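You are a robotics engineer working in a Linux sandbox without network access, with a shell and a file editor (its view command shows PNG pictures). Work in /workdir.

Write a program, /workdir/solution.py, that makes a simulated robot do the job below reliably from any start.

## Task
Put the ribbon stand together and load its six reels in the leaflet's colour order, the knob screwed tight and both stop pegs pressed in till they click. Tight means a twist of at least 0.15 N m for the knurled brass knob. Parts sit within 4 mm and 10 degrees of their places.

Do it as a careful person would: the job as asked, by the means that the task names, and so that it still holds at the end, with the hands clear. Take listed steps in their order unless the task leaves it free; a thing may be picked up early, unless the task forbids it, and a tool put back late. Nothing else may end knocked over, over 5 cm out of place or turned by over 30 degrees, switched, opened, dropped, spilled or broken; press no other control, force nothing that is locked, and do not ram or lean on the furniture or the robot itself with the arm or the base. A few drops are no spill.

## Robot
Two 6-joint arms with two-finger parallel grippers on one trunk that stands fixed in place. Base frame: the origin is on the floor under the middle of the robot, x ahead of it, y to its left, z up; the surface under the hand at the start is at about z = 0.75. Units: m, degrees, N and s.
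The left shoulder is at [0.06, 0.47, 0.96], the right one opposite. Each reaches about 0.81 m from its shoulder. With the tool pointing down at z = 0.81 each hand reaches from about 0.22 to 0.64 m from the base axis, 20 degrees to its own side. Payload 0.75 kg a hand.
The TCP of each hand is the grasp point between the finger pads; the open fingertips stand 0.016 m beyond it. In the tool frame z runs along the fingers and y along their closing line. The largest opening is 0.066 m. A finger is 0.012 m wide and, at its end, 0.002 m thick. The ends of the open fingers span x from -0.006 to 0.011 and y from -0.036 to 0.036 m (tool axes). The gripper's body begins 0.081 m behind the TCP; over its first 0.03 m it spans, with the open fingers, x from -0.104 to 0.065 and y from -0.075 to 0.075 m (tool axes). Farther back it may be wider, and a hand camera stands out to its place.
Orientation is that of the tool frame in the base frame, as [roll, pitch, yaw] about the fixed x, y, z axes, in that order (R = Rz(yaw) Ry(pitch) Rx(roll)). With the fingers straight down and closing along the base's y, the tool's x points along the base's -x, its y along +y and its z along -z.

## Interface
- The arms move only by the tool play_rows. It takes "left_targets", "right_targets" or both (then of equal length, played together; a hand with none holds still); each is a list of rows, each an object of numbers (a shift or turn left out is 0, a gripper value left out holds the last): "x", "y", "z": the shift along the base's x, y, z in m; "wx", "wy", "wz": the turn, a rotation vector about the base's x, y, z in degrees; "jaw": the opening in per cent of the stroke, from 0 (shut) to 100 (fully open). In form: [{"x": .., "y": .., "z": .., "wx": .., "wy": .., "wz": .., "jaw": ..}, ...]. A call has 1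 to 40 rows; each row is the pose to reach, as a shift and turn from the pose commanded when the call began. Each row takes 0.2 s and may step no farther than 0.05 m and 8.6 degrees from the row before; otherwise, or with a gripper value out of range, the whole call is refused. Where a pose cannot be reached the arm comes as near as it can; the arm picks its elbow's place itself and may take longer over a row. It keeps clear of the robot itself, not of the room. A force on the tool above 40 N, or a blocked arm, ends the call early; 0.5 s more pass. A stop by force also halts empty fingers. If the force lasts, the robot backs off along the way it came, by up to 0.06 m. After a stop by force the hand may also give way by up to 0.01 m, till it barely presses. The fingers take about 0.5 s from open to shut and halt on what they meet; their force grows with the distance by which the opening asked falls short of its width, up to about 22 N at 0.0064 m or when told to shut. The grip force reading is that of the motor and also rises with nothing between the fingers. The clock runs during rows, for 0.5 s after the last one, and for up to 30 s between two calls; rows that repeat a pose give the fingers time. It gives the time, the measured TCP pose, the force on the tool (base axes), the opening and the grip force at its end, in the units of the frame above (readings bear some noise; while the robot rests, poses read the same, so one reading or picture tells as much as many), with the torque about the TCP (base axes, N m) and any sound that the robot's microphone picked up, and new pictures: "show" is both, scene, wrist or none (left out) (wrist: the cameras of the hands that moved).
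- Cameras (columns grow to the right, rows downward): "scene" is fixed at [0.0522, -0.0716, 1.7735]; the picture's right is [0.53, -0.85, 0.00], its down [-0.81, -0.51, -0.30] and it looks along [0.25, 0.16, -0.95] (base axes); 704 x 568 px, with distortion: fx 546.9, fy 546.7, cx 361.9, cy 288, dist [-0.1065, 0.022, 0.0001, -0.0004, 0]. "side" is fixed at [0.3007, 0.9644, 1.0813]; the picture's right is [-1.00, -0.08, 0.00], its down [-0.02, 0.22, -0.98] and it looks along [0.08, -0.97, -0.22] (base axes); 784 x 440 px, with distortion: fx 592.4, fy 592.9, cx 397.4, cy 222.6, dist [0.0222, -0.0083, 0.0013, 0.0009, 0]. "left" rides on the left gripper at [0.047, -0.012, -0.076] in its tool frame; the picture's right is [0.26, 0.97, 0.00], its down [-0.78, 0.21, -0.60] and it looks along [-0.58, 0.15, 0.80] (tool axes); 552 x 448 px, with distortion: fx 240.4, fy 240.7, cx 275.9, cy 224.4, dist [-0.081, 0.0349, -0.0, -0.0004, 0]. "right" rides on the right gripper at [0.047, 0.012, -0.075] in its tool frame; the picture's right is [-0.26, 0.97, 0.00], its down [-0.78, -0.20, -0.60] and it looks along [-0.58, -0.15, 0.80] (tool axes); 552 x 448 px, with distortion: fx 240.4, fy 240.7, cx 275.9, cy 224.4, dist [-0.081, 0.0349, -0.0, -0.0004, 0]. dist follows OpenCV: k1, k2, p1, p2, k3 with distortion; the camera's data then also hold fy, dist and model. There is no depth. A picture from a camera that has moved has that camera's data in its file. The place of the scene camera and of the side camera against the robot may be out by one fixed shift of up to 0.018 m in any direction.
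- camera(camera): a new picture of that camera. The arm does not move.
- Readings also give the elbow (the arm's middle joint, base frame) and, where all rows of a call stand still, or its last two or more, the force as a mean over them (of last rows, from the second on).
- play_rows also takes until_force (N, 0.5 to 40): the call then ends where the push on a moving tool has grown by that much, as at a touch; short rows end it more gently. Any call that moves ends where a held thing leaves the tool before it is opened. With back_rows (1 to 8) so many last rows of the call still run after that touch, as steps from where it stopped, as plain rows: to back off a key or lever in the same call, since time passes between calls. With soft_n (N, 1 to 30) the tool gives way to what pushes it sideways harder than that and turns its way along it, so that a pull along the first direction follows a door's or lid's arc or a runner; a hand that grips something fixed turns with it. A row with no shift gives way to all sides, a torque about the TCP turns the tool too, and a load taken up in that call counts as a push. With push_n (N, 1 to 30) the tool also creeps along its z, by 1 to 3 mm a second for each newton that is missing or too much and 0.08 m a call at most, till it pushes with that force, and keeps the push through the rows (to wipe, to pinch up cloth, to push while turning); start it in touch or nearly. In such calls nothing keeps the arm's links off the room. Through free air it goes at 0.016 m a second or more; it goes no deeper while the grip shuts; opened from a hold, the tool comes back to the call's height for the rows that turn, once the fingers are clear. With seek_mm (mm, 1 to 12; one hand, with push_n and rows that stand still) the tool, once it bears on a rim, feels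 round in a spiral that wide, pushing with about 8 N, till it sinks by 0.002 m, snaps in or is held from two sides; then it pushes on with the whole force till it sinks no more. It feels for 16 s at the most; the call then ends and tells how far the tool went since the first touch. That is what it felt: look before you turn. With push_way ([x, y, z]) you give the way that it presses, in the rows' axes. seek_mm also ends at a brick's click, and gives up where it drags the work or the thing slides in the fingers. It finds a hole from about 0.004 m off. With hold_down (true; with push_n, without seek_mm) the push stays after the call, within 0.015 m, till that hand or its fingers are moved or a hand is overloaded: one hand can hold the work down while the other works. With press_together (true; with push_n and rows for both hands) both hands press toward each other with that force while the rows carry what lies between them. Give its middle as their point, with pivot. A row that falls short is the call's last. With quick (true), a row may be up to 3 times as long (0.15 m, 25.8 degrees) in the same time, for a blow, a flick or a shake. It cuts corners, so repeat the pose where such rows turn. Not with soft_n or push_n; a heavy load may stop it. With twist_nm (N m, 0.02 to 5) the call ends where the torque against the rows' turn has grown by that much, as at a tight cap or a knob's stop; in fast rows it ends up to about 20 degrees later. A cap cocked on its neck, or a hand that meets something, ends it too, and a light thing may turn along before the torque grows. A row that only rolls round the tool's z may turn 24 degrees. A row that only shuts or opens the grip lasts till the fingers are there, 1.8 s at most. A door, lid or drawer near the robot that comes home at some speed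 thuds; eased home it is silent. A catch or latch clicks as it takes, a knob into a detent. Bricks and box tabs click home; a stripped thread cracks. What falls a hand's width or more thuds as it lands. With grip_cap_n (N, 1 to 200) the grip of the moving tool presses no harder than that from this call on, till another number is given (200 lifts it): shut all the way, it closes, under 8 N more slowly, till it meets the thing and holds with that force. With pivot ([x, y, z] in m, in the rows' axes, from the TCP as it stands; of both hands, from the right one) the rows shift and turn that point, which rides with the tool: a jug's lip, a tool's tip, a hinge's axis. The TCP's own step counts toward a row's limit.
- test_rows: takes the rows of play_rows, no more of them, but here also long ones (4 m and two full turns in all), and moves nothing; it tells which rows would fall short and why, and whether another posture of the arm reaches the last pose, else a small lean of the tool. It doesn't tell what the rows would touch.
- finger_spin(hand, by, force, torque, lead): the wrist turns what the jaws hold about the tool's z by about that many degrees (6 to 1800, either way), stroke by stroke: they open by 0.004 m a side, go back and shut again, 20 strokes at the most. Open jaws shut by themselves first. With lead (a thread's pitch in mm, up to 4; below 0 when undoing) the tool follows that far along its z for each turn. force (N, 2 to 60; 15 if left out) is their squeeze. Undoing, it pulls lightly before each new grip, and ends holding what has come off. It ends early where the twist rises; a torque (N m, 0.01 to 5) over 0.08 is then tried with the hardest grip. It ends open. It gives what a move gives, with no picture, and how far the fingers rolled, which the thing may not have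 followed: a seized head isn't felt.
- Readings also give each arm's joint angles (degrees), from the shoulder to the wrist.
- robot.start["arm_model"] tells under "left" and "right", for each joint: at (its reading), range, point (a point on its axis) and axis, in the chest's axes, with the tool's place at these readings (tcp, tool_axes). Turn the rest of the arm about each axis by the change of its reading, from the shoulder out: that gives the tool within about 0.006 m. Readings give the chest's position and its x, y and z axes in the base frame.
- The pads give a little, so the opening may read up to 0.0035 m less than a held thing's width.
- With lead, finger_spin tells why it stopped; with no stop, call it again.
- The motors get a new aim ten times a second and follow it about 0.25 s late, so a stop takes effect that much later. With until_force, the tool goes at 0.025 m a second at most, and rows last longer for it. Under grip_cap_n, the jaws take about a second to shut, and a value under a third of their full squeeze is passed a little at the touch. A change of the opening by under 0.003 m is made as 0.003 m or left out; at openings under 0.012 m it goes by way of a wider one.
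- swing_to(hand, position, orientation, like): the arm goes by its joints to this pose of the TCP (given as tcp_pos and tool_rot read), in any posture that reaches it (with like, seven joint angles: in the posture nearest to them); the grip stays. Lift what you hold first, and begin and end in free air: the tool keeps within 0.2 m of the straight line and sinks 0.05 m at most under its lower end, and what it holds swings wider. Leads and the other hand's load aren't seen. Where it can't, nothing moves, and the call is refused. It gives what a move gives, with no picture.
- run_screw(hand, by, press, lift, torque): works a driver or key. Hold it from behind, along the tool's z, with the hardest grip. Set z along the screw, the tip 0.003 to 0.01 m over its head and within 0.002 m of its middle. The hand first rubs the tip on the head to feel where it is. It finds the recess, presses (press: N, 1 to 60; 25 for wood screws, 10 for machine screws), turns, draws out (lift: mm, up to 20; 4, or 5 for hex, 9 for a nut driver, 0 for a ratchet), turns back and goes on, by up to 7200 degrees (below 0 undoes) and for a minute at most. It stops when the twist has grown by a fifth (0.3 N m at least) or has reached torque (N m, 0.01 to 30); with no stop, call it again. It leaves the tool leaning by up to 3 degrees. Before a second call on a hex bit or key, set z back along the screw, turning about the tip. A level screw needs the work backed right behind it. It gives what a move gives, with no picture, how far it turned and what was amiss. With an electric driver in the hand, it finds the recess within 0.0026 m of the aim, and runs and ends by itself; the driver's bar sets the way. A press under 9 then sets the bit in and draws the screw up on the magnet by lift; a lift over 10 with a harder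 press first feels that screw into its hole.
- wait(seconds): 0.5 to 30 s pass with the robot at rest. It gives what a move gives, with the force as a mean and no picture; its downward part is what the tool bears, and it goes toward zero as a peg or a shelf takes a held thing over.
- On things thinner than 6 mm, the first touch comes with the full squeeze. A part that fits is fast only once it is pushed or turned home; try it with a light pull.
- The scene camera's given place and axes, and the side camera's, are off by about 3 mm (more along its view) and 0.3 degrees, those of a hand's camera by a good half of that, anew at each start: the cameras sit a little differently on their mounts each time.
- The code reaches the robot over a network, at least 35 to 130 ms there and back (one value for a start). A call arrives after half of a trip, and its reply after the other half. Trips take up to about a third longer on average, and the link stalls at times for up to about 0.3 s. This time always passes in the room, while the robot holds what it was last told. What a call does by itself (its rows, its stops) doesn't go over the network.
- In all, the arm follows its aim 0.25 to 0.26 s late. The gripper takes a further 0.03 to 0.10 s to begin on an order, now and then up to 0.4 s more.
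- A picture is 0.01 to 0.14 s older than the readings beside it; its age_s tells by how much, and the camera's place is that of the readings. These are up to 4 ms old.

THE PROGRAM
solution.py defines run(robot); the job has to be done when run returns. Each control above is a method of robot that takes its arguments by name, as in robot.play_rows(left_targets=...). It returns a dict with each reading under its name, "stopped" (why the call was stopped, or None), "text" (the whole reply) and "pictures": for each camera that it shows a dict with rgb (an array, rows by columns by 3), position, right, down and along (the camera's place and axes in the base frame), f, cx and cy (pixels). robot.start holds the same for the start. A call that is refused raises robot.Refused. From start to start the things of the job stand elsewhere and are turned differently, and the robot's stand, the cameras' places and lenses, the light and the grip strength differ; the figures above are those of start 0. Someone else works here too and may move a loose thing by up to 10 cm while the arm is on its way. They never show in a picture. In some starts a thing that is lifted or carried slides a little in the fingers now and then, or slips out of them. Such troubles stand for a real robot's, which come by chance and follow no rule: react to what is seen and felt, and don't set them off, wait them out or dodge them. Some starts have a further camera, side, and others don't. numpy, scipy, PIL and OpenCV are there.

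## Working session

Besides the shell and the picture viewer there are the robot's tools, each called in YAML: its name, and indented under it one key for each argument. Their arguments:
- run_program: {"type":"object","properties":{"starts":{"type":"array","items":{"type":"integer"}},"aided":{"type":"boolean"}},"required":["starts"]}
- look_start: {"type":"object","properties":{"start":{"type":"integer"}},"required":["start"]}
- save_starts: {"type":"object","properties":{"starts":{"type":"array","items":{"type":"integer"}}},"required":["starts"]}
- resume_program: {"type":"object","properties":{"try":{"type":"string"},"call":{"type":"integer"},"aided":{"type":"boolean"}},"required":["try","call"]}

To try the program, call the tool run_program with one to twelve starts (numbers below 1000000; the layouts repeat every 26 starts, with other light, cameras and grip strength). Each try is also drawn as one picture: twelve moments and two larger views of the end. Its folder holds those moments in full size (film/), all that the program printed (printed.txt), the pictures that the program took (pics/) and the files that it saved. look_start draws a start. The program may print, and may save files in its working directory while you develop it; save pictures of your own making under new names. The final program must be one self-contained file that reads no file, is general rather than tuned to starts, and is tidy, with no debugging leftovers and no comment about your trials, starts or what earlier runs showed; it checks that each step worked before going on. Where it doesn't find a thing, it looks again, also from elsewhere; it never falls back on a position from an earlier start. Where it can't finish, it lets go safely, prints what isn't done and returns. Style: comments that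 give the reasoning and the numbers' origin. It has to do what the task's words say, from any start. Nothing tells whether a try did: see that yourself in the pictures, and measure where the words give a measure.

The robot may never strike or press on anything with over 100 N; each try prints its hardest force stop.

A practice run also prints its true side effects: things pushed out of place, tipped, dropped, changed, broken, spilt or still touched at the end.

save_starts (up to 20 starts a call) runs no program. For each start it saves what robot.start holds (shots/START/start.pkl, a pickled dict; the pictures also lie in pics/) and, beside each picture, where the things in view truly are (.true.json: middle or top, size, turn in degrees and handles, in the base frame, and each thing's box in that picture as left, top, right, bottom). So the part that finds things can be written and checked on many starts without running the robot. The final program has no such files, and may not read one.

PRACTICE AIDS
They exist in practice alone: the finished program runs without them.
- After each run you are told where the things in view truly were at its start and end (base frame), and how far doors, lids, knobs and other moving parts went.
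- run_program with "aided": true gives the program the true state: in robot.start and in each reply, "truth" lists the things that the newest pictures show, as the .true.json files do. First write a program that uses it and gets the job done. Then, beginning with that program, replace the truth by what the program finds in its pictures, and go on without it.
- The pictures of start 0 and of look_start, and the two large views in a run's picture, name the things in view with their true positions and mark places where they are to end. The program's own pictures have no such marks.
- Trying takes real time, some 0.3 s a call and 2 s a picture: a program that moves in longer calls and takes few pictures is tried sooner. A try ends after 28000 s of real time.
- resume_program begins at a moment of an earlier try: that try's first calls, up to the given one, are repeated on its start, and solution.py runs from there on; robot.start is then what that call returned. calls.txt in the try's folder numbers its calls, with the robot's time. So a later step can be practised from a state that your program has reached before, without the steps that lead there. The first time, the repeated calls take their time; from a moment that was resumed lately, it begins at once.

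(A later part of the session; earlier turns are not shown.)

run_program:
  starts: [348,349,350,351,352,353,354,355,356,357,358,359]
  aided: false

```text
start 348: the program ran to its end; ended at 1253 s after 821 calls; force stops 0; side effects: none; picture: runs/076_start348/film.png
truly, at the start (base frame, m): ribbon stand base middle [0.528, 0.184, 0.82], turned 87.0 degrees; cross bar middle [0.337, 0.23, 0.758], turned 101.0 degrees; purple ribbon reel middle [0.322, -0.028, 0.762], turned 37.0 degrees; blue ribbon reel middle [0.38, 0.398, 0.762], turned 94.0 degrees; green ribbon reel middle [0.425, -0.126, 0.762], turned 7.0 degrees; yellow ribbon reel middle [0.571, 0.37, 0.762], turned 21.0 degrees; pink ribbon reel middle [0.451, -0.027, 0.762], turned -98.0 degrees; red ribbon reel middle [0.581, -0.087, 0.762], turned -28.0 degrees; knurled brass knob middle [0.53, 0.036, 0.758], turned 27.0 degrees; stop peg middle [0.34, -0.109, 0.756], turned 165.0 degrees; stop peg middle [0.609, -0.181, 0.756], turned 7.0 degrees; peg block middle [0.4, 0.075, 0.758], turned -90.0 degrees; spacer strip middle [0.42, -0.3, 0.754], turned -88.0 degrees; spacer strip middle [0.42, -0.353, 0.754], turned -91.0 degrees; spacer strip middle [0.42, -0.406, 0.754], turned -89.0 degrees; purple album page middle [0.595, -0.29, 0.77], turned -89.0 degrees
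truly, at the end (base frame, m): ribbon stand base middle [0.485, 0.172, 0.82], turned 87.0 degrees; cross bar middle [0.485, 0.172, 0.873], turned 87.0 degrees; purple ribbon reel middle [0.48, 0.093, 0.872], turned -79.0 degrees; blue ribbon reel middle [0.482, 0.118, 0.872], turned -97.0 degrees; green ribbon reel middle [0.483, 0.143, 0.872], turned -3.0 degrees; yellow ribbon reel middle [0.486, 0.2, 0.871], turned 177.0 degrees; pink ribbon reel middle [0.488, 0.226, 0.871], turned -3.0 degrees; red ribbon reel middle [0.489, 0.252, 0.872], turned 177.0 degrees; knurled brass knob middle [0.485, 0.172, 0.889], turned 52.0 degrees; stop peg middle [0.479, 0.068, 0.881], turned -95.0 degrees; stop peg middle [0.491, 0.276, 0.881], turned 103.0 degrees; teal t-shirt middle [0.463, 0.602, 0.772], its own corners (two of the hem, then the upper outer ends) [[0.411, 0.595, 0.755], [0.43, 0.603, 0.752], [0.5, 0.545, 0.751], [0.378, 0.68, 0.751]], the middle of its top edge [0.51, 0.646, 0.752], 23% lying open; album back board middle [0.42, -0.6, 0.788], turned -90.0 degrees; spacer strip middle [0.42, -0.459, 0.754], turned -92.0 degrees; spacer strip middle [0.42, -0.406, 0.754], turned -89.0 degrees; blue album page middle [0.595, -0.6, 0.77], turned -89.0 degrees
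purple reel: the purple reel is not where it was
Done: the stand is together, loaded and pegged.

start 349: the program ran to its end; ended at 1174 s after 784 calls; force stops 0; side effects: none; picture: runs/076_start349/film.png
truly, at the start (base frame, m): ribbon stand base middle [0.497, -0.004, 0.82], turned 89.0 degrees; cross bar middle [0.255, -0.046, 0.758], turned -98.0 degrees; purple ribbon reel middle [0.457, 0.194, 0.762], turned -140.0 degrees; blue ribbon reel middle [0.259, 0.192, 0.762], turned -96.0 degrees; green ribbon reel middle [0.363, -0.283, 0.762], turned 136.0 degrees; yellow ribbon reel middle [0.339, 0.024, 0.762], turned 115.0 degrees; pink ribbon reel middle [0.494, -0.256, 0.762], turned -27.0 degrees; red ribbon reel middle [0.447, -0.162, 0.762], turned 33.0 degrees; knurled brass knob middle [0.362, 0.166, 0.758], turned 8.0 degrees; stop peg middle [0.345, 0.105, 0.756], turned -173.0 degrees; stop peg middle [0.28, -0.265, 0.756], turned 86.0 degrees; peg block middle [0.35, -0.075, 0.758], turned -90.0 degrees; ribbon stand leaflet middle [0.694, -0.033, 0.883], turned -87.0 degrees; teal t-shirt middle [0.412, 0.452, 0.772], its own corners (two of the hem, then the upper outer ends) [[0.361, 0.445, 0.755], [0.38, 0.453, 0.752], [0.45, 0.395, 0.751], [0.328, 0.53, 0.751]], the middle of its top edge [0.46, 0.496, 0.752], 23% lying open; spacer strip middle [0.37, -0.45, 0.754], turned -88.0 degrees
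truly, at the end (base frame, m): ribbon stand base middle [0.467, 0.132, 0.82], turned 89.0 degrees; cross bar middle [0.467, 0.131, 0.873], turned -91.0 degrees; purple ribbon reel middle [0.466, 0.052, 0.872], turned -1.0 degrees; blue ribbon reel middle [0.466, 0.078, 0.872], turned -1.0 degrees; green ribbon reel middle [0.466, 0.103, 0.872], turned 179.0 degrees; yellow ribbon reel middle [0.467, 0.159, 0.872], turned 179.0 degrees; pink ribbon reel middle [0.468, 0.185, 0.872], turned -1.0 degrees; red ribbon reel middle [0.468, 0.211, 0.872], turned -1.0 degrees; knurled brass knob middle [0.467, 0.132, 0.889], turned 9.0 degrees; stop peg middle [0.469, 0.235, 0.881], turned 83.0 degrees; stop peg middle [0.465, 0.027, 0.881], turned -104.0 degrees; spacer strip middle [0.37, -0.556, 0.754], turned -89.0 degrees; spacer strip middle [0.37, -0.609, 0.754], turned -92.0 degrees; spacer strip middle [0.37, -0.503, 0.754], turned -91.0 degrees; teal t-shirt middle [0.413, 0.452, 0.772], its own corners (two of the hem, then the upper outer ends) [[0.361, 0.445, 0.755], [0.38, 0.453, 0.752], [0.45, 0.395, 0.751], [0.328, 0.53, 0.751]], the middle of its top edge [0.46, 0.496, 0.752], 23% lying open; spacer strip middle [0.37, -0.45, 0.754], turned -88.0 degrees
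Done: the stand is together, loaded and pegged.

start 350: the program ran to its end; ended at 1235 s after 800 calls; force stops 0; side effects: none; picture: runs/076_start350/film.png
truly, at the start (base frame, m): ribbon stand base middle [0.544, -0.016, 0.82], turned 114.0 degrees; cross bar middle [0.297, 0.112, 0.758], turned -82.0 degrees; purple ribbon reel middle [0.501, 0.266, 0.762], turned 163.0 degrees; blue ribbon reel middle [0.524, 0.174, 0.762], turned 57.0 degrees; green ribbon reel middle [0.394, -0.139, 0.762], turned -179.0 degrees; yellow ribbon reel middle [0.347, 0.345, 0.762], turned 52.0 degrees; pink ribbon reel middle [0.397, 0.176, 0.762], turned 35.0 degrees; red ribbon reel middle [0.593, -0.229, 0.762], turned 165.0 degrees; knurled brass knob middle [0.299, -0.239, 0.758], turned -109.0 degrees; stop peg middle [0.516, -0.172, 0.756], turned 66.0 degrees; stop peg middle [0.46, -0.212, 0.756], turned 72.0 degrees; peg block middle [0.4, -0.025, 0.758], turned -90.0 degrees; spacer strip middle [0.42, -0.4, 0.754], turned -88.0 degrees; spacer strip middle [0.42, -0.453, 0.754], turned -91.0 degrees
truly, at the end (base frame, m): ribbon stand base middle [0.386, 0.165, 0.82], turned 97.0 degrees; cross bar middle [0.386, 0.165, 0.873], turned -83.0 degrees; purple ribbon reel middle [0.396, 0.086, 0.872], turned 7.0 degrees; blue ribbon reel middle [0.393, 0.111, 0.872], turned 7.0 degrees; green ribbon reel middle [0.39, 0.138, 0.872], turned 7.0 degrees; yellow ribbon reel middle [0.383, 0.193, 0.872], turned 6.0 degrees; pink ribbon reel middle [0.38, 0.218, 0.872], turned -173.0 degrees; red ribbon reel middle [0.376, 0.245, 0.872], turned 7.0 degrees; knurled brass knob middle [0.386, 0.165, 0.889], turned -82.0 degrees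; stop peg middle [0.373, 0.268, 0.881], turned 108.0 degrees; stop peg middle [0.399, 0.062, 0.881], turned -72.0 degrees; teal t-shirt middle [0.462, 0.502, 0.772], its own corners (two of the hem, then the upper outer ends) [[0.411, 0.495, 0.755], [0.43, 0.504, 0.752], [0.5, 0.445, 0.751], [0.378, 0.58, 0.751]], the middle of its top edge [0.51, 0.547, 0.752], 23% lying open; spacer strip middle [0.42, -0.559, 0.754], turned -92.0 degrees; spacer strip middle [0.42, -0.506, 0.754], turned -89.0 degrees; album back board middle [0.42, -0.7, 0.788], turned -90.0 degrees; spacer strip middle [0.42, -0.453, 0.754], turned -91.0 degrees
Done: the stand is together, loaded and pegged.

start 351: the program ran to its end; ended at 1116 s after 765 calls; force stops 0; side effects: none; picture: runs/076_start351/film.png
truly, at the start (base frame, m): ribbon stand base middle [0.449, 0.119, 0.82], turned -98.0 degrees; cross bar middle [0.271, 0.085, 0.758], turned 108.0 degrees; purple ribbon reel middle [0.303, 0.29, 0.762], turned 132.0 degrees; blue ribbon reel middle [0.521, 0.436, 0.762], turned -2.0 degrees; green ribbon reel middle [0.476, -0.083, 0.762], turned 178.0 degrees; yellow ribbon reel middle [0.528, 0.304, 0.762], turned -8.0 degrees; pink ribbon reel middle [0.287, -0.154, 0.762], turned 77.0 degrees; red ribbon reel middle [0.388, -0.176, 0.762], turned -8.0 degrees; knurled brass knob middle [0.417, -0.076, 0.758], turned 102.0 degrees; stop peg middle [0.277, 0.36, 0.756], turned -144.0 degrees; stop peg middle [0.555, 0.066, 0.756], turned -70.0 degrees; peg block middle [0.35, 0.025, 0.758], turned -90.0 degrees; spacer strip middle [0.37, -0.35, 0.754], turned -88.0 degrees; spacer strip middle [0.37, -0.403, 0.754], turned -91.0 degrees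; purple album page middle [0.545, -0.34, 0.77], turned -89.0 degrees; spacer strip middle [0.37, -0.456, 0.754], turned -89.0 degrees
truly, at the end (base frame, m): ribbon stand base middle [0.455, 0.117, 0.82], turned -104.0 degrees; cross bar middle [0.455, 0.116, 0.873], turned 75.0 degrees; purple ribbon reel middle [0.475, 0.194, 0.872], turned 165.0 degrees; blue ribbon reel middle [0.468, 0.168, 0.871], turned -15.0 degrees; green ribbon reel middle [0.462, 0.144, 0.871], turned -171.0 degrees; yellow ribbon reel middle [0.448, 0.089, 0.872], turned 165.0 degrees; pink ribbon reel middle [0.442, 0.065, 0.872], turned 165.0 degrees; red ribbon reel middle [0.435, 0.038, 0.872], turned 172.0 degrees; knurled brass knob middle [0.455, 0.117, 0.889], turned 152.0 degrees; stop peg middle [0.481, 0.217, 0.881], turned 77.0 degrees; stop peg middle [0.429, 0.015, 0.881], turned -82.0 degrees; teal t-shirt middle [0.413, 0.552, 0.772], its own corners (two of the hem, then the upper outer ends) [[0.361, 0.545, 0.755], [0.38, 0.553, 0.752], [0.45, 0.495, 0.751], [0.328, 0.63, 0.751]], the middle of its top edge [0.46, 0.596, 0.752], 23% lying open; album back board middle [0.37, -0.65, 0.788], turned -90.0 degrees; spacer strip middle [0.37, -0.509, 0.754], turned -92.0 degrees; spacer strip middle [0.37, -0.456, 0.754], turned -89.0 degrees; spacer strip middle [0.37, -0.403, 0.754], turned -91.0 degrees
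Done: the stand is together, loaded and pegged.

start 352: the program ran to its end; ended at 1126 s after 749 calls; force stops 0; side effects: none; picture: runs/076_start352/film.png
truly, at the start (base frame, m): ribbon stand base middle [0.413, 0.027, 0.82], turned -88.0 degrees; cross bar middle [0.23, 0.034, 0.758], turned -104.0 degrees; purple ribbon reel middle [0.305, 0.282, 0.762], turned 25.0 degrees; blue ribbon reel middle [0.445, 0.208, 0.762], turned -152.0 degrees; green ribbon reel middle [0.23, -0.153, 0.762], turned -104.0 degrees; yellow ribbon reel middle [0.466, 0.378, 0.762], turned 157.0 degrees; pink ribbon reel middle [0.367, -0.175, 0.762], turned -165.0 degrees; red ribbon reel middle [0.347, -0.263, 0.762], turned -92.0 degrees; knurled brass knob middle [0.253, 0.41, 0.758], turned 137.0 degrees; stop peg middle [0.293, -0.182, 0.756], turned 142.0 degrees; stop peg middle [0.436, -0.111, 0.756], turned -9.0 degrees; peg block middle [0.3, -0.025, 0.758], turned -90.0 degrees; ribbon stand leaflet middle [0.616, -0.042, 0.883], turned -96.0 degrees; teal t-shirt middle [0.362, 0.502, 0.772], its own corners (two of the hem, then the upper outer ends) [[0.311, 0.495, 0.755], [0.33, 0.504, 0.752], [0.4, 0.445, 0.751], [0.278, 0.58, 0.751]], the middle of its top edge [0.41, 0.547, 0.752], 23% lying open; spacer strip middle [0.32, -0.4, 0.754], turned -88.0 degrees; purple album page middle [0.495, -0.39, 0.77], turned -89.0 degrees
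truly, at the end (base frame, m): ribbon stand base middle [0.387, 0.042, 0.82], turned -91.0 degrees; cross bar middle [0.386, 0.042, 0.873], turned -92.0 degrees; purple ribbon reel middle [0.389, 0.123, 0.872], turned -2.0 degrees; blue ribbon reel middle [0.388, 0.096, 0.872], turned -2.0 degrees; green ribbon reel middle [0.387, 0.071, 0.872], turned -2.0 degrees; yellow ribbon reel middle [0.385, 0.014, 0.871], turned -162.0 degrees; pink ribbon reel middle [0.385, -0.012, 0.871], turned -2.0 degrees; red ribbon reel middle [0.384, -0.038, 0.871], turned 178.0 degrees; knurled brass knob middle [0.387, 0.042, 0.889], turned 31.0 degrees; stop peg middle [0.389, 0.146, 0.881], turned 69.0 degrees; stop peg middle [0.383, -0.062, 0.881], turned -84.0 degrees; teal t-shirt middle [0.362, 0.502, 0.772], its own corners (two of the hem, then the upper outer ends) [[0.311, 0.495, 0.755], [0.33, 0.504, 0.752], [0.4, 0.445, 0.751], [0.278, 0.58, 0.751]], the middle of its top edge [0.41, 0.547, 0.752], 23% lying open; spacer strip middle [0.32, -0.559, 0.754], turned -92.0 degrees; spacer strip middle [0.32, -0.506, 0.754], turned -89.0 degrees; white album page middle [0.495, -0.545, 0.77], turned -92.0 degrees; album back board middle [0.32, -0.7, 0.788], turned -90.0 degrees
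Done: the stand is together, loaded and pegged.

start 353: the program ran to its end; ended at 1154 s after 748 calls; force stops 0; side effects: none; picture: runs/076_start353/film.png
truly, at the start (base frame, m): ribbon stand base middle [0.448, -0.02, 0.82], turned -98.0 degrees; cross bar middle [0.277, -0.025, 0.758], turned -102.0 degrees; purple ribbon reel middle [0.482, 0.296, 0.762], turned -141.0 degrees; blue ribbon reel middle [0.321, 0.267, 0.762], turned -92.0 degrees; green ribbon reel middle [0.352, -0.223, 0.762], turned -11.0 degrees; yellow ribbon reel middle [0.448, 0.204, 0.762], turned -129.0 degrees; pink ribbon reel middle [0.27, -0.213, 0.762], turned 167.0 degrees; red ribbon reel middle [0.517, -0.236, 0.762], turned -119.0 degrees; knurled brass knob middle [0.452, 0.121, 0.758], turned -161.0 degrees; stop peg middle [0.38, 0.132, 0.756], turned 66.0 degrees; stop peg middle [0.476, -0.159, 0.756], turned 162.0 degrees; peg block middle [0.35, -0.075, 0.758], turned -90.0 degrees; spacer strip middle [0.37, -0.45, 0.754], turned -88.0 degrees; ribbon stand leaflet middle [0.697, -0.007, 0.883], turned -91.0 degrees
truly, at the end (base frame, m): ribbon stand base middle [0.439, -0.076, 0.82], turned -98.0 degrees; cross bar middle [0.439, -0.076, 0.873], turned 82.0 degrees; purple ribbon reel middle [0.449, 0.002, 0.872], turned -15.0 degrees; blue ribbon reel middle [0.446, -0.024, 0.872], turned -8.0 degrees; green ribbon reel middle [0.442, -0.049, 0.872], turned -7.0 degrees; yellow ribbon reel middle [0.435, -0.104, 0.872], turned -8.0 degrees; pink ribbon reel middle [0.431, -0.131, 0.872], turned -8.0 degrees; red ribbon reel middle [0.428, -0.155, 0.872], turned -8.0 degrees; knurled brass knob middle [0.439, -0.076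, 0.889], turned 156.0 degrees; stop peg middle [0.453, 0.027, 0.881], turned 75.0 degrees; stop peg middle [0.425, -0.179, 0.881], turned -69.0 degrees; spacer strip middle [0.37, -0.556, 0.754], turned -89.0 degrees; spacer strip middle [0.37, -0.609, 0.754], turned -92.0 degrees; spacer strip middle [0.37, -0.503, 0.754], turned -91.0 degrees; teal t-shirt middle [0.412, 0.452, 0.772], its own corners (two of the hem, then the upper outer ends) [[0.361, 0.445, 0.755], [0.38, 0.453, 0.752], [0.45, 0.395, 0.751], [0.328, 0.53, 0.751]], the middle of its top edge [0.46, 0.496, 0.752], 23% lying open; spacer strip middle [0.37, -0.45, 0.754], turned -88.0 degrees
Done: the stand is together, loaded and pegged.

start 354: the program ran to its end; ended at 277 s after 84 calls; force stops 0; side effects: none; picture: runs/076_start354/film.png
truly, at the start (base frame, m): ribbon stand base middle [0.499, 0.046, 0.82], turned 82.0 degrees; cross bar middle [0.241, 0.062, 0.758], turned -89.0 degrees; purple ribbon reel middle [0.359, 0.211, 0.762], turned -70.0 degrees; blue ribbon reel middle [0.352, 0.357, 0.762], turned -152.0 degrees; green ribbon reel middle [0.316, -0.215, 0.762], turned 20.0 degrees; yellow ribbon reel middle [0.502, 0.266, 0.762], turned 101.0 degrees; pink ribbon reel middle [0.513, -0.116, 0.762], turned 57.0 degrees; red ribbon reel middle [0.4, -0.126, 0.762], turned -69.0 degrees; knurled brass knob middle [0.421, 0.191, 0.758], turned -176.0 degrees; stop peg middle [0.383, 0.111, 0.756], turned -60.0 degrees; stop peg middle [0.337, 0.099, 0.756], turned -166.0 degrees; peg block middle [0.35, -0.025, 0.758], turned -90.0 degrees; spacer strip middle [0.37, -0.4, 0.754], turned -88.0 degrees; ribbon stand leaflet middle [0.68,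 0.033, 0.883], turned -90.0 degrees; purple album page middle [0.545, -0.39, 0.77], turned -89.0 degrees; spacer strip middle [0.37, -0.453, 0.754], turned -91.0 degrees
truly, at the end (base frame, m): ribbon stand base middle [0.499, 0.046, 0.82], turned 82.0 degrees; cross bar middle [0.241, 0.062, 0.758], turned -89.0 degrees; purple ribbon reel middle [0.359, 0.211, 0.762], turned -70.0 degrees; blue ribbon reel middle [0.352, 0.357, 0.762], turned -152.0 degrees; green ribbon reel middle [0.316, -0.215, 0.762], turned 20.0 degrees; yellow ribbon reel middle [0.502, 0.266, 0.762], turned 101.0 degrees; pink ribbon reel middle [0.513, -0.116, 0.762], turned 57.0 degrees; red ribbon reel middle [0.4, -0.126, 0.762], turned -69.0 degrees; knurled brass knob middle [0.421, 0.191, 0.758], turned -176.0 degrees; stop peg middle [0.383, 0.111, 0.756], turned -60.0 degrees; stop peg middle [0.337, 0.099, 0.756], turned -166.0 degrees; teal t-shirt middle [0.412, 0.502, 0.772], its own corners (two of the hem, then the upper outer ends) [[0.361, 0.495, 0.755], [0.38, 0.504, 0.752], [0.45, 0.445, 0.751], [0.328, 0.58, 0.751]], the middle of its top edge [0.46, 0.547, 0.752], 23% lying open; spacer strip middle [0.37, -0.559, 0.754], turned -92.0 degrees; spacer strip middle [0.37, -0.506, 0.754], turned -89.0 degrees; album back board middle [0.37, -0.7, 0.788], turned -90.0 degrees; spacer strip middle [0.37, -0.453, 0.754], turned -91.0 degrees
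cross bar: the knob lies on another face
cross bar: the knob lies on another face
cross bar: the knob lies on another face
cross bar: the knob lies on another face
cross bar: the knob lies on another face
cross bar: the knob lies on another face
cross bar: the knob lies on another face
gave up at: cross bar
Not done: cross bar, knob, green reel, yellow reel, blue reel, pink reel, purple reel, red reel, first stop peg, second stop peg, checking the reels' places

start 355: the program ran to its end; ended at 1154 s after 770 calls; force stops 0; side effects: none; picture: runs/076_start355/film.png
truly, at the start (base frame, m): ribbon stand base middle [0.516, -0.002, 0.82], turned -99.0 degrees; cross bar middle [0.41, 0.002, 0.758], turned 89.0 degrees; purple ribbon reel middle [0.359, 0.269, 0.762], turned 13.0 degrees; blue ribbon reel middle [0.4, 0.17, 0.762], turned 17.0 degrees; green ribbon reel middle [0.364, -0.175, 0.762], turned 81.0 degrees; yellow ribbon reel middle [0.443, 0.308, 0.762], turned -90.0 degrees; pink ribbon reel middle [0.284, -0.057, 0.762], turned -178.0 degrees; red ribbon reel middle [0.542, -0.173, 0.762], turned 126.0 degrees; knurled brass knob middle [0.458, 0.241, 0.758], turned -162.0 degrees; stop peg middle [0.533, 0.261, 0.756], turned -72.0 degrees; stop peg middle [0.525, 0.141, 0.756], turned 119.0 degrees; peg block middle [0.35, 0.025, 0.758], turned -90.0 degrees; ribbon stand leaflet middle [0.699, 0.08, 0.883], turned -90.0 degrees; spacer strip middle [0.37, -0.35, 0.754], turned -88.0 degrees; teal t-shirt middle [0.412, 0.552, 0.772], its own corners (two of the hem, then the upper outer ends) [[0.361, 0.545, 0.755], [0.38, 0.554, 0.752], [0.45, 0.495, 0.751], [0.328, 0.63, 0.751]], the middle of its top edge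 [0.46, 0.597, 0.752], 23% lying open
truly, at the end (base frame, m): ribbon stand base middle [0.431, -0.079, 0.82], turned -99.0 degrees; cross bar middle [0.431, -0.079, 0.873], turned -100.0 degrees; purple ribbon reel middle [0.444, 0.0, 0.872], turned 170.0 degrees; blue ribbon reel middle [0.44, -0.025, 0.872], turned 163.0 degrees; green ribbon reel middle [0.435, -0.052, 0.872], turned -10.0 degrees; yellow ribbon reel middle [0.426, -0.107, 0.871], turned -10.0 degrees; pink ribbon reel middle [0.422, -0.134, 0.871], turned -10.0 degrees; red ribbon reel middle [0.418, -0.158, 0.871], turned -10.0 degrees; knurled brass knob middle [0.431, -0.079, 0.889], turned 101.0 degrees; stop peg middle [0.413, -0.182, 0.881], turned -96.0 degrees; stop peg middle [0.448, 0.023, 0.881], turned 72.0 degrees; teal t-shirt middle [0.412, 0.552, 0.772], its own corners (two of the hem, then the upper outer ends) [[0.361, 0.545, 0.755], [0.38, 0.554, 0.752], [0.45, 0.495, 0.751], [0.328, 0.63, 0.751]], the middle of its top edge [0.46, 0.597, 0.752], 23% lying open; album back board middle [0.37, -0.65, 0.788], turned -90.0 degrees; spacer strip middle [0.37, -0.509, 0.754], turned -92.0 degrees; spacer strip middle [0.37, -0.456, 0.754], turned -89.0 degrees; spacer strip middle [0.37, -0.403, 0.754], turned -91.0 degrees
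Done: the stand is together, loaded and pegged.

start 356: the program ran to its end; ended at 1298 s after 852 calls; force stops 0; side effects: none; picture: runs/076_start356/film.png
truly, at the start (base frame, m): ribbon stand base middle [0.534, -0.028, 0.82], turned -4.0 degrees; cross bar middle [0.3, -0.049, 0.758], turned 75.0 degrees; purple ribbon reel middle [0.392, 0.131, 0.762], turned 119.0 degrees; blue ribbon reel middle [0.563, 0.086, 0.762], turned 151.0 degrees; green ribbon reel middle [0.313, -0.269, 0.762], turned -33.0 degrees; yellow ribbon reel middle [0.576, 0.198, 0.762], turned 129.0 degrees; pink ribbon reel middle [0.417, -0.245, 0.762], turned 174.0 degrees; red ribbon reel middle [0.604, -0.301, 0.762], turned -124.0 degrees; knurled brass knob middle [0.384, -0.029, 0.758], turned -20.0 degrees; stop peg middle [0.371, -0.37, 0.756], turned 20.0 degrees; stop peg middle [0.481, -0.117, 0.756], turned -176.0 degrees; peg block middle [0.4, -0.125, 0.758], turned -90.0 degrees; teal t-shirt middle [0.462, 0.402, 0.772], its own corners (two of the hem, then the upper outer ends) [[0.411, 0.395, 0.755], [0.43, 0.403, 0.752], [0.5, 0.345, 0.751], [0.378, 0.48, 0.751]], the middle of its top edge [0.51, 0.446, 0.752], 23% lying open; spacer strip middle [0.42, -0.5, 0.754], turned -88.0 degrees
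truly, at the end (base frame, m): ribbon stand base middle [0.454, 0.132, 0.82], turned -99.0 degrees; cross bar middle [0.453, 0.131, 0.873], turned 80.0 degrees; purple ribbon reel middle [0.467, 0.211, 0.871], turned 170.0 degrees; blue ribbon reel middle [0.462, 0.184, 0.871], turned -10.0 degrees; green ribbon reel middle [0.458, 0.159, 0.871], turned 170.0 degrees; yellow ribbon reel middle [0.448, 0.104, 0.872], turned 170.0 degrees; pink ribbon reel middle [0.444, 0.078, 0.872], turned -10.0 degrees; red ribbon reel middle [0.44, 0.053, 0.872], turned 25.0 degrees; knurled brass knob middle [0.454, 0.132, 0.889], turned -12.0 degrees; stop peg middle [0.436, 0.029, 0.881], turned -113.0 degrees; stop peg middle [0.471, 0.234, 0.881], turned 118.0 degrees; spacer strip middle [0.42, -0.553, 0.754], turned -91.0 degrees; spacer strip middle [0.42, -0.606, 0.754], turned -89.0 degrees; spacer strip middle [0.42, -0.5, 0.754], turned -88.0 degrees; spacer strip middle [0.42, -0.659, 0.754], turned -92.0 degrees; teal t-shirt middle [0.462, 0.402, 0.772], its own corners (two of the hem, then the upper outer ends) [[0.411, 0.395, 0.755], [0.43, 0.403, 0.752], [0.5, 0.345, 0.751], [0.378, 0.48, 0.751]], the middle of its top edge [0.51, 0.446, 0.752], 23% lying open
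purple reel: the purple reel does not go onto the bar
purple reel: the purple reel does not go onto the bar
Done: the stand is together, loaded and pegged.

start 357: the program did not end by itself; ended at 101 s after 30 calls; force stops 0; side effects: none; picture: runs/076_start357/film.png
truly, at the start (base frame, m): ribbon stand base middle [0.552, 0.092, 0.82], turned -90.0 degrees; cross bar middle [0.55, 0.325, 0.758], turned 98.0 degrees; purple ribbon reel middle [0.464, 0.296, 0.762], turned -122.0 degrees; blue ribbon reel middle [0.331, 0.347, 0.762], turned 128.0 degrees; green ribbon reel middle [0.307, -0.135, 0.762], turned -165.0 degrees; yellow ribbon reel middle [0.304, 0.259, 0.762], turned -23.0 degrees; pink ribbon reel middle [0.317, 0.024, 0.762], turned -55.0 degrees; red ribbon reel middle [0.468, -0.098, 0.762], turned -120.0 degrees; knurled brass knob middle [0.283, 0.131, 0.758], turned 143.0 degrees; stop peg middle [0.572, -0.089, 0.756], turned 16.0 degrees; stop peg middle [0.383, 0.121, 0.756], turned -169.0 degrees; peg block middle [0.4, 0.025, 0.758], turned -90.0 degrees; teal t-shirt middle [0.463, 0.552, 0.772], its own corners (two of the hem, then the upper outer ends) [[0.411, 0.545, 0.755], [0.43, 0.553, 0.752], [0.5, 0.495, 0.751], [0.378, 0.63, 0.751]], the middle of its top edge [0.51, 0.596, 0.752], 23% lying open; spacer strip middle [0.42, -0.35, 0.754], turned -88.0 degrees; spacer strip middle [0.42, -0.403, 0.754], turned -91.0 degrees; ribbon stand leaflet middle [0.755, 0.005, 0.883], turned -90.0 degrees
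truly, at the end (base frame, m): ribbon stand base middle [0.552, 0.092, 0.82], turned -90.0 degrees; cross bar middle [0.55, 0.325, 0.758], turned 98.0 degrees; purple ribbon reel middle [0.464, 0.296, 0.762], turned -122.0 degrees; blue ribbon reel middle [0.331, 0.347, 0.762], turned 128.0 degrees; green ribbon reel middle [0.307, -0.135, 0.762], turned -165.0 degrees; yellow ribbon reel middle [0.304, 0.259, 0.762], turned -23.0 degrees; pink ribbon reel middle [0.317, 0.024, 0.762], turned -55.0 degrees; red ribbon reel middle [0.468, -0.098, 0.762], turned -120.0 degrees; knurled brass knob middle [0.283, 0.131, 0.758], turned 143.0 degrees; stop peg middle [0.572, -0.089, 0.756], turned 16.0 degrees; stop peg middle [0.383, 0.121, 0.756], turned -169.0 degrees; album back board middle [0.42, -0.65, 0.788], turned -90.0 degrees; teal t-shirt middle [0.463, 0.552, 0.772], its own corners (two of the hem, then the upper outer ends) [[0.411, 0.545, 0.755], [0.43, 0.553, 0.752], [0.5, 0.495, 0.751], [0.378, 0.63, 0.751]], the middle of its top edge [0.51, 0.596, 0.752], 23% lying open; spacer strip middle [0.42, -0.509, 0.754], turned -92.0 degrees; spacer strip middle [0.42, -0.456, 0.754], turned -89.0 degrees; spacer strip middle [0.42, -0.403, 0.754], turned -91.0 degrees

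start 358: the program ran to its end; ended at 1413 s after 933 calls; force stops 0; side effects: none; picture: runs/076_start358/film.png
truly, at the start (base frame, m): ribbon stand base middle [0.526, 0.354, 0.82], turned -96.0 degrees; cross bar middle [0.28, -0.056, 0.758], turned 104.0 degrees; purple ribbon reel middle [0.478, 0.163, 0.762], turned 55.0 degrees; blue ribbon reel middle [0.341, 0.343, 0.762], turned 31.0 degrees; green ribbon reel middle [0.462, 0.029, 0.762], turned 100.0 degrees; yellow ribbon reel middle [0.367, 0.158, 0.762], turned 16.0 degrees; pink ribbon reel middle [0.406, -0.081, 0.762], turned -102.0 degrees; red ribbon reel middle [0.533, -0.155, 0.762], turned 125.0 degrees; knurled brass knob middle [0.391, -0.183, 0.758], turned -86.0 degrees; stop peg middle [0.558, -0.014, 0.756], turned -117.0 degrees; stop peg middle [0.476, -0.067, 0.756], turned -125.0 degrees; peg block middle [0.35, 0.025, 0.758], turned -90.0 degrees; spacer strip middle [0.37, -0.35, 0.754], turned -88.0 degrees; teal t-shirt middle [0.413, 0.552, 0.772], its own corners (two of the hem, then the upper outer ends) [[0.361, 0.545, 0.755], [0.38, 0.553, 0.752], [0.45, 0.495, 0.751], [0.328, 0.63, 0.751]], the middle of its top edge [0.46, 0.596, 0.752], 23% lying open; ribbon stand leaflet middle [0.699, 0.08, 0.883], turned -90.0 degrees; purple album page middle [0.545, -0.34, 0.77], turned -89.0 degrees
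truly, at the end (base frame, m): ribbon stand base middle [0.35, 0.345, 0.82], turned -111.0 degrees; cross bar middle [0.35, 0.345, 0.873], turned 70.0 degrees; purple ribbon reel middle [0.377, 0.42, 0.871], turned 160.0 degrees; blue ribbon reel middle [0.369, 0.396, 0.872], turned -22.0 degrees; green ribbon reel middle [0.359, 0.371, 0.871], turned 160.0 degrees; yellow ribbon reel middle [0.34, 0.319, 0.872], turned -20.0 degrees; pink ribbon reel middle [0.331, 0.295, 0.872], turned 160.0 degrees; red ribbon reel middle [0.322, 0.27, 0.872], turned -177.0 degrees; knurled brass knob middle [0.35, 0.345, 0.889], turned -45.0 degrees; stop peg middle [0.314, 0.247, 0.881], turned -122.0 degrees; stop peg middle [0.386, 0.443, 0.882], turned 73.0 degrees; teal t-shirt middle [0.412, 0.552, 0.772], its own corners (two of the hem, then the upper outer ends) [[0.361, 0.545, 0.755], [0.38, 0.553, 0.752], [0.45, 0.495, 0.751], [0.328, 0.63, 0.751]], the middle of its top edge [0.46, 0.596, 0.752], 23% lying open; album back board middle [0.37, -0.65, 0.788], turned -90.0 degrees; spacer strip middle [0.37, -0.509, 0.754], turned -92.0 degrees; spacer strip middle [0.37, -0.456, 0.754], turned -89.0 degrees; spacer strip middle [0.37, -0.403, 0.754], turned -91.0 degrees
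cross bar: the cross bar does not reach its seat
pink reel: the pink reel does not go onto the bar
Done: the stand is together, loaded and pegged.

start 359: the program ran to its end; ended at 1149 s after 786 calls; force stops 0; side effects: none; picture: runs/076_start359/film.png
truly, at the start (base frame, m): ribbon stand base middle [0.485, 0.083, 0.82], turned -89.0 degrees; cross bar middle [0.297, 0.144, 0.758], turned -97.0 degrees; purple ribbon reel middle [0.594, 0.386, 0.762], turned 56.0 degrees; blue ribbon reel middle [0.369, 0.455, 0.762], turned 12.0 degrees; green ribbon reel middle [0.31, -0.082, 0.762], turned -126.0 degrees; yellow ribbon reel middle [0.415, 0.361, 0.762], turned 62.0 degrees; pink ribbon reel middle [0.468, -0.088, 0.762], turned 110.0 degrees; red ribbon reel middle [0.59, -0.13, 0.762], turned -162.0 degrees; knurled brass knob middle [0.39, 0.222, 0.758], turned -116.0 degrees; stop peg middle [0.487, 0.31, 0.756], turned -160.0 degrees; stop peg middle [0.622, 0.176, 0.756], turned -27.0 degrees; peg block middle [0.4, 0.075, 0.758], turned -90.0 degrees; spacer strip middle [0.42, -0.3, 0.754], turned -88.0 degrees; spacer strip middle [0.42, -0.353, 0.754], turned -91.0 degrees; purple album page middle [0.595, -0.29, 0.77], turned -89.0 degrees; spacer strip middle [0.42, -0.406, 0.754], turned -89.0 degrees
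truly, at the end (base frame, m): ribbon stand base middle [0.485, 0.14, 0.82], turned -93.0 degrees; cross bar middle [0.485, 0.14, 0.873], turned -93.0 degrees; purple ribbon reel middle [0.488, 0.219, 0.872], turned 177.0 degrees; blue ribbon reel middle [0.487, 0.193, 0.872], turned 177.0 degrees; green ribbon reel middle [0.486, 0.169, 0.872], turned -3.0 degrees; yellow ribbon reel middle [0.483, 0.112, 0.872], turned 177.0 degrees; pink ribbon reel middle [0.482, 0.085, 0.872], turned 179.0 degrees; red ribbon reel middle [0.481, 0.06, 0.872], turned -1.0 degrees; knurled brass knob middle [0.485, 0.14, 0.889], turned -39.0 degrees; stop peg middle [0.489, 0.244, 0.881], turned 112.0 degrees; stop peg middle [0.48, 0.036, 0.881], turned -93.0 degrees; album back board middle [0.42, -0.6, 0.788], turned -90.0 degrees; teal t-shirt middle [0.462, 0.602, 0.772], its own corners (two of the hem, then the upper outer ends) [[0.411, 0.595, 0.755], [0.43, 0.604, 0.752], [0.5, 0.545, 0.751], [0.378, 0.68, 0.751]], the middle of its top edge [0.51, 0.647, 0.752], 23% lying open; spacer strip middle [0.42, -0.459, 0.754], turned -92.0 degrees; spacer strip middle [0.42, -0.406, 0.754], turned -89.0 degrees; blue album page middle [0.595, -0.6, 0.77], turned -88.0 degrees
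Done: the stand is together, loaded and pegged.
```

```bash
cd /workdir; ls; ls runs | tail -15; ls runs/076_start357 runs/076_start357/pics | head -60; cat runs/076_start357/printed.txt; tail -8 runs/076_start357/calls.txt; wc -l src/*.py; free -m
```

```text
__pycache__
dev
exp
old_src
pics
runs
shots
solution.py
src
start0
v
075_start215
075_start336
075_start346
076_start348
076_start349
076_start350
076_start351
076_start352
076_start353
076_start354
076_start355
076_start356
076_start357
076_start358
076_start359
runs/076_start357:
calls.txt
film
film.png
pics
printed.txt
solution.py

runs/076_start357/pics:
000_left.json
000_left.png
000_right.json
000_right.png
000_scene.json
000_scene.png
000_side.json
000_side.png
004_scene.json
004_scene.png
007_left.json
007_left.png
009_left.json
009_left.png
013_left.json
013_left.png
016_left.json
016_left.png
020_left.json
020_left.png
024_right.json
024_right.png
026_right.json
026_right.png
030_right.json
030_right.png
033_right.json
033_right.png
037_right.json
037_right.png
040_scene.json
040_scene.png
23 55.4 s camera
24 58.8 s play_rows
25 58.9 s camera
26 63.7 s play_rows
27 65.9 s play_rows
28 66.0 s camera
29 100.4 s play_rows
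30 100.5 s camera
   172 src/a_geom.py
   373 src/b_fit.py
   288 src/c_parts.py
   235 src/d_find.py
   422 src/e_arm.py
   348 src/f_cell.py
   250 src/g_plan.py
   205 src/h_hand.py
   488 src/i_job.py
    17 src/z_main.py
  2798 total
               total        used        free      shared  buff/cache   available
Mem:            3984         399        3468          13         380        3585
Swap:              0           0           0
```

```bash
cd /workdir; cat runs/076_start354/printed.txt; cut -c1-170 runs/076_start354/calls.txt | tail -60; ls runs/076_start354/pics | tail -50
```

```text
cross bar: the knob lies on another face
cross bar: the knob lies on another face
cross bar: the knob lies on another face
cross bar: the knob lies on another face
cross bar: the knob lies on another face
cross bar: the knob lies on another face
cross bar: the knob lies on another face
gave up at: cross bar
Not done: cross bar, knob, green reel, yellow reel, blue reel, pink reel, purple reel, red reel, first stop peg, second stop peg, checking the reels' places
25 59.8 s camera
26 64.7 s play_rows
27 66.9 s play_rows
28 67.0 s camera
29 101.4 s play_rows
30 101.5 s camera
31 117.5 s play_rows
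32 117.6 s camera
33 118.8 s swing_to
34 120.3 s play_rows
35 121.3 s play_rows
36 125.7 s play_rows
37 125.8 s camera
38 141.7 s play_rows
39 142.6 s play_rows
40 142.7 s camera
41 144.0 s swing_to
42 145.4 s play_rows
43 146.5 s play_rows
44 151.3 s play_rows
45 152.1 s play_rows
46 152.2 s camera
47 167.8 s play_rows
48 167.9 s camera
49 169.2 s swing_to
50 170.7 s play_rows
51 171.7 s play_rows
52 176.1 s play_rows
53 176.2 s camera
54 191.0 s play_rows
55 191.1 s camera
56 192.4 s swing_to
57 193.6 s play_rows
58 194.6 s play_rows
59 199.1 s play_rows
60 199.2 s camera
61 214.1 s play_rows
62 215.1 s play_rows
63 215.2 s camera
64 216.5 s swing_to
65 217.9 s play_rows
66 218.9 s play_rows
67 223.7 s play_rows
68 224.8 s play_rows
69 224.9 s camera
70 240.4 s play_rows
71 240.5 s camera
72 241.8 s swing_to
73 243.2 s play_rows
74 244.2 s play_rows
75 249.1 s play_rows
76 249.2 s camera
77 264.3 s play_rows
78 266.3 s play_rows
79 266.4 s camera
80 267.7 s swing_to
81 269.1 s play_rows
82 270.1 s play_rows
83 275.0 s play_rows
84 276.8 s play_rows
004_scene.json
004_scene.png
007_left.json
007_left.png
009_left.json
009_left.png
013_left.json
013_left.png
016_left.json
016_left.png
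020_left.json
020_left.png
024_right.json
024_right.png
026_right.json
026_right.png
030_right.json
030_right.png
033_right.json
033_right.png
037_right.json
037_right.png
040_scene.json
040_scene.png
043_left.json
043_left.png
049_scene.json
049_scene.png
053_left.json
053_left.png
060_scene.json
060_scene.png
063_left.json
063_left.png
068_scene.json
068_scene.png
071_left.json
071_left.png
076_scene.json
076_scene.png
080_left.json
080_left.png
086_scene.json
086_scene.png
089_left.json
089_left.png
094_scene.json
094_scene.png
098_left.json
098_left.png
```

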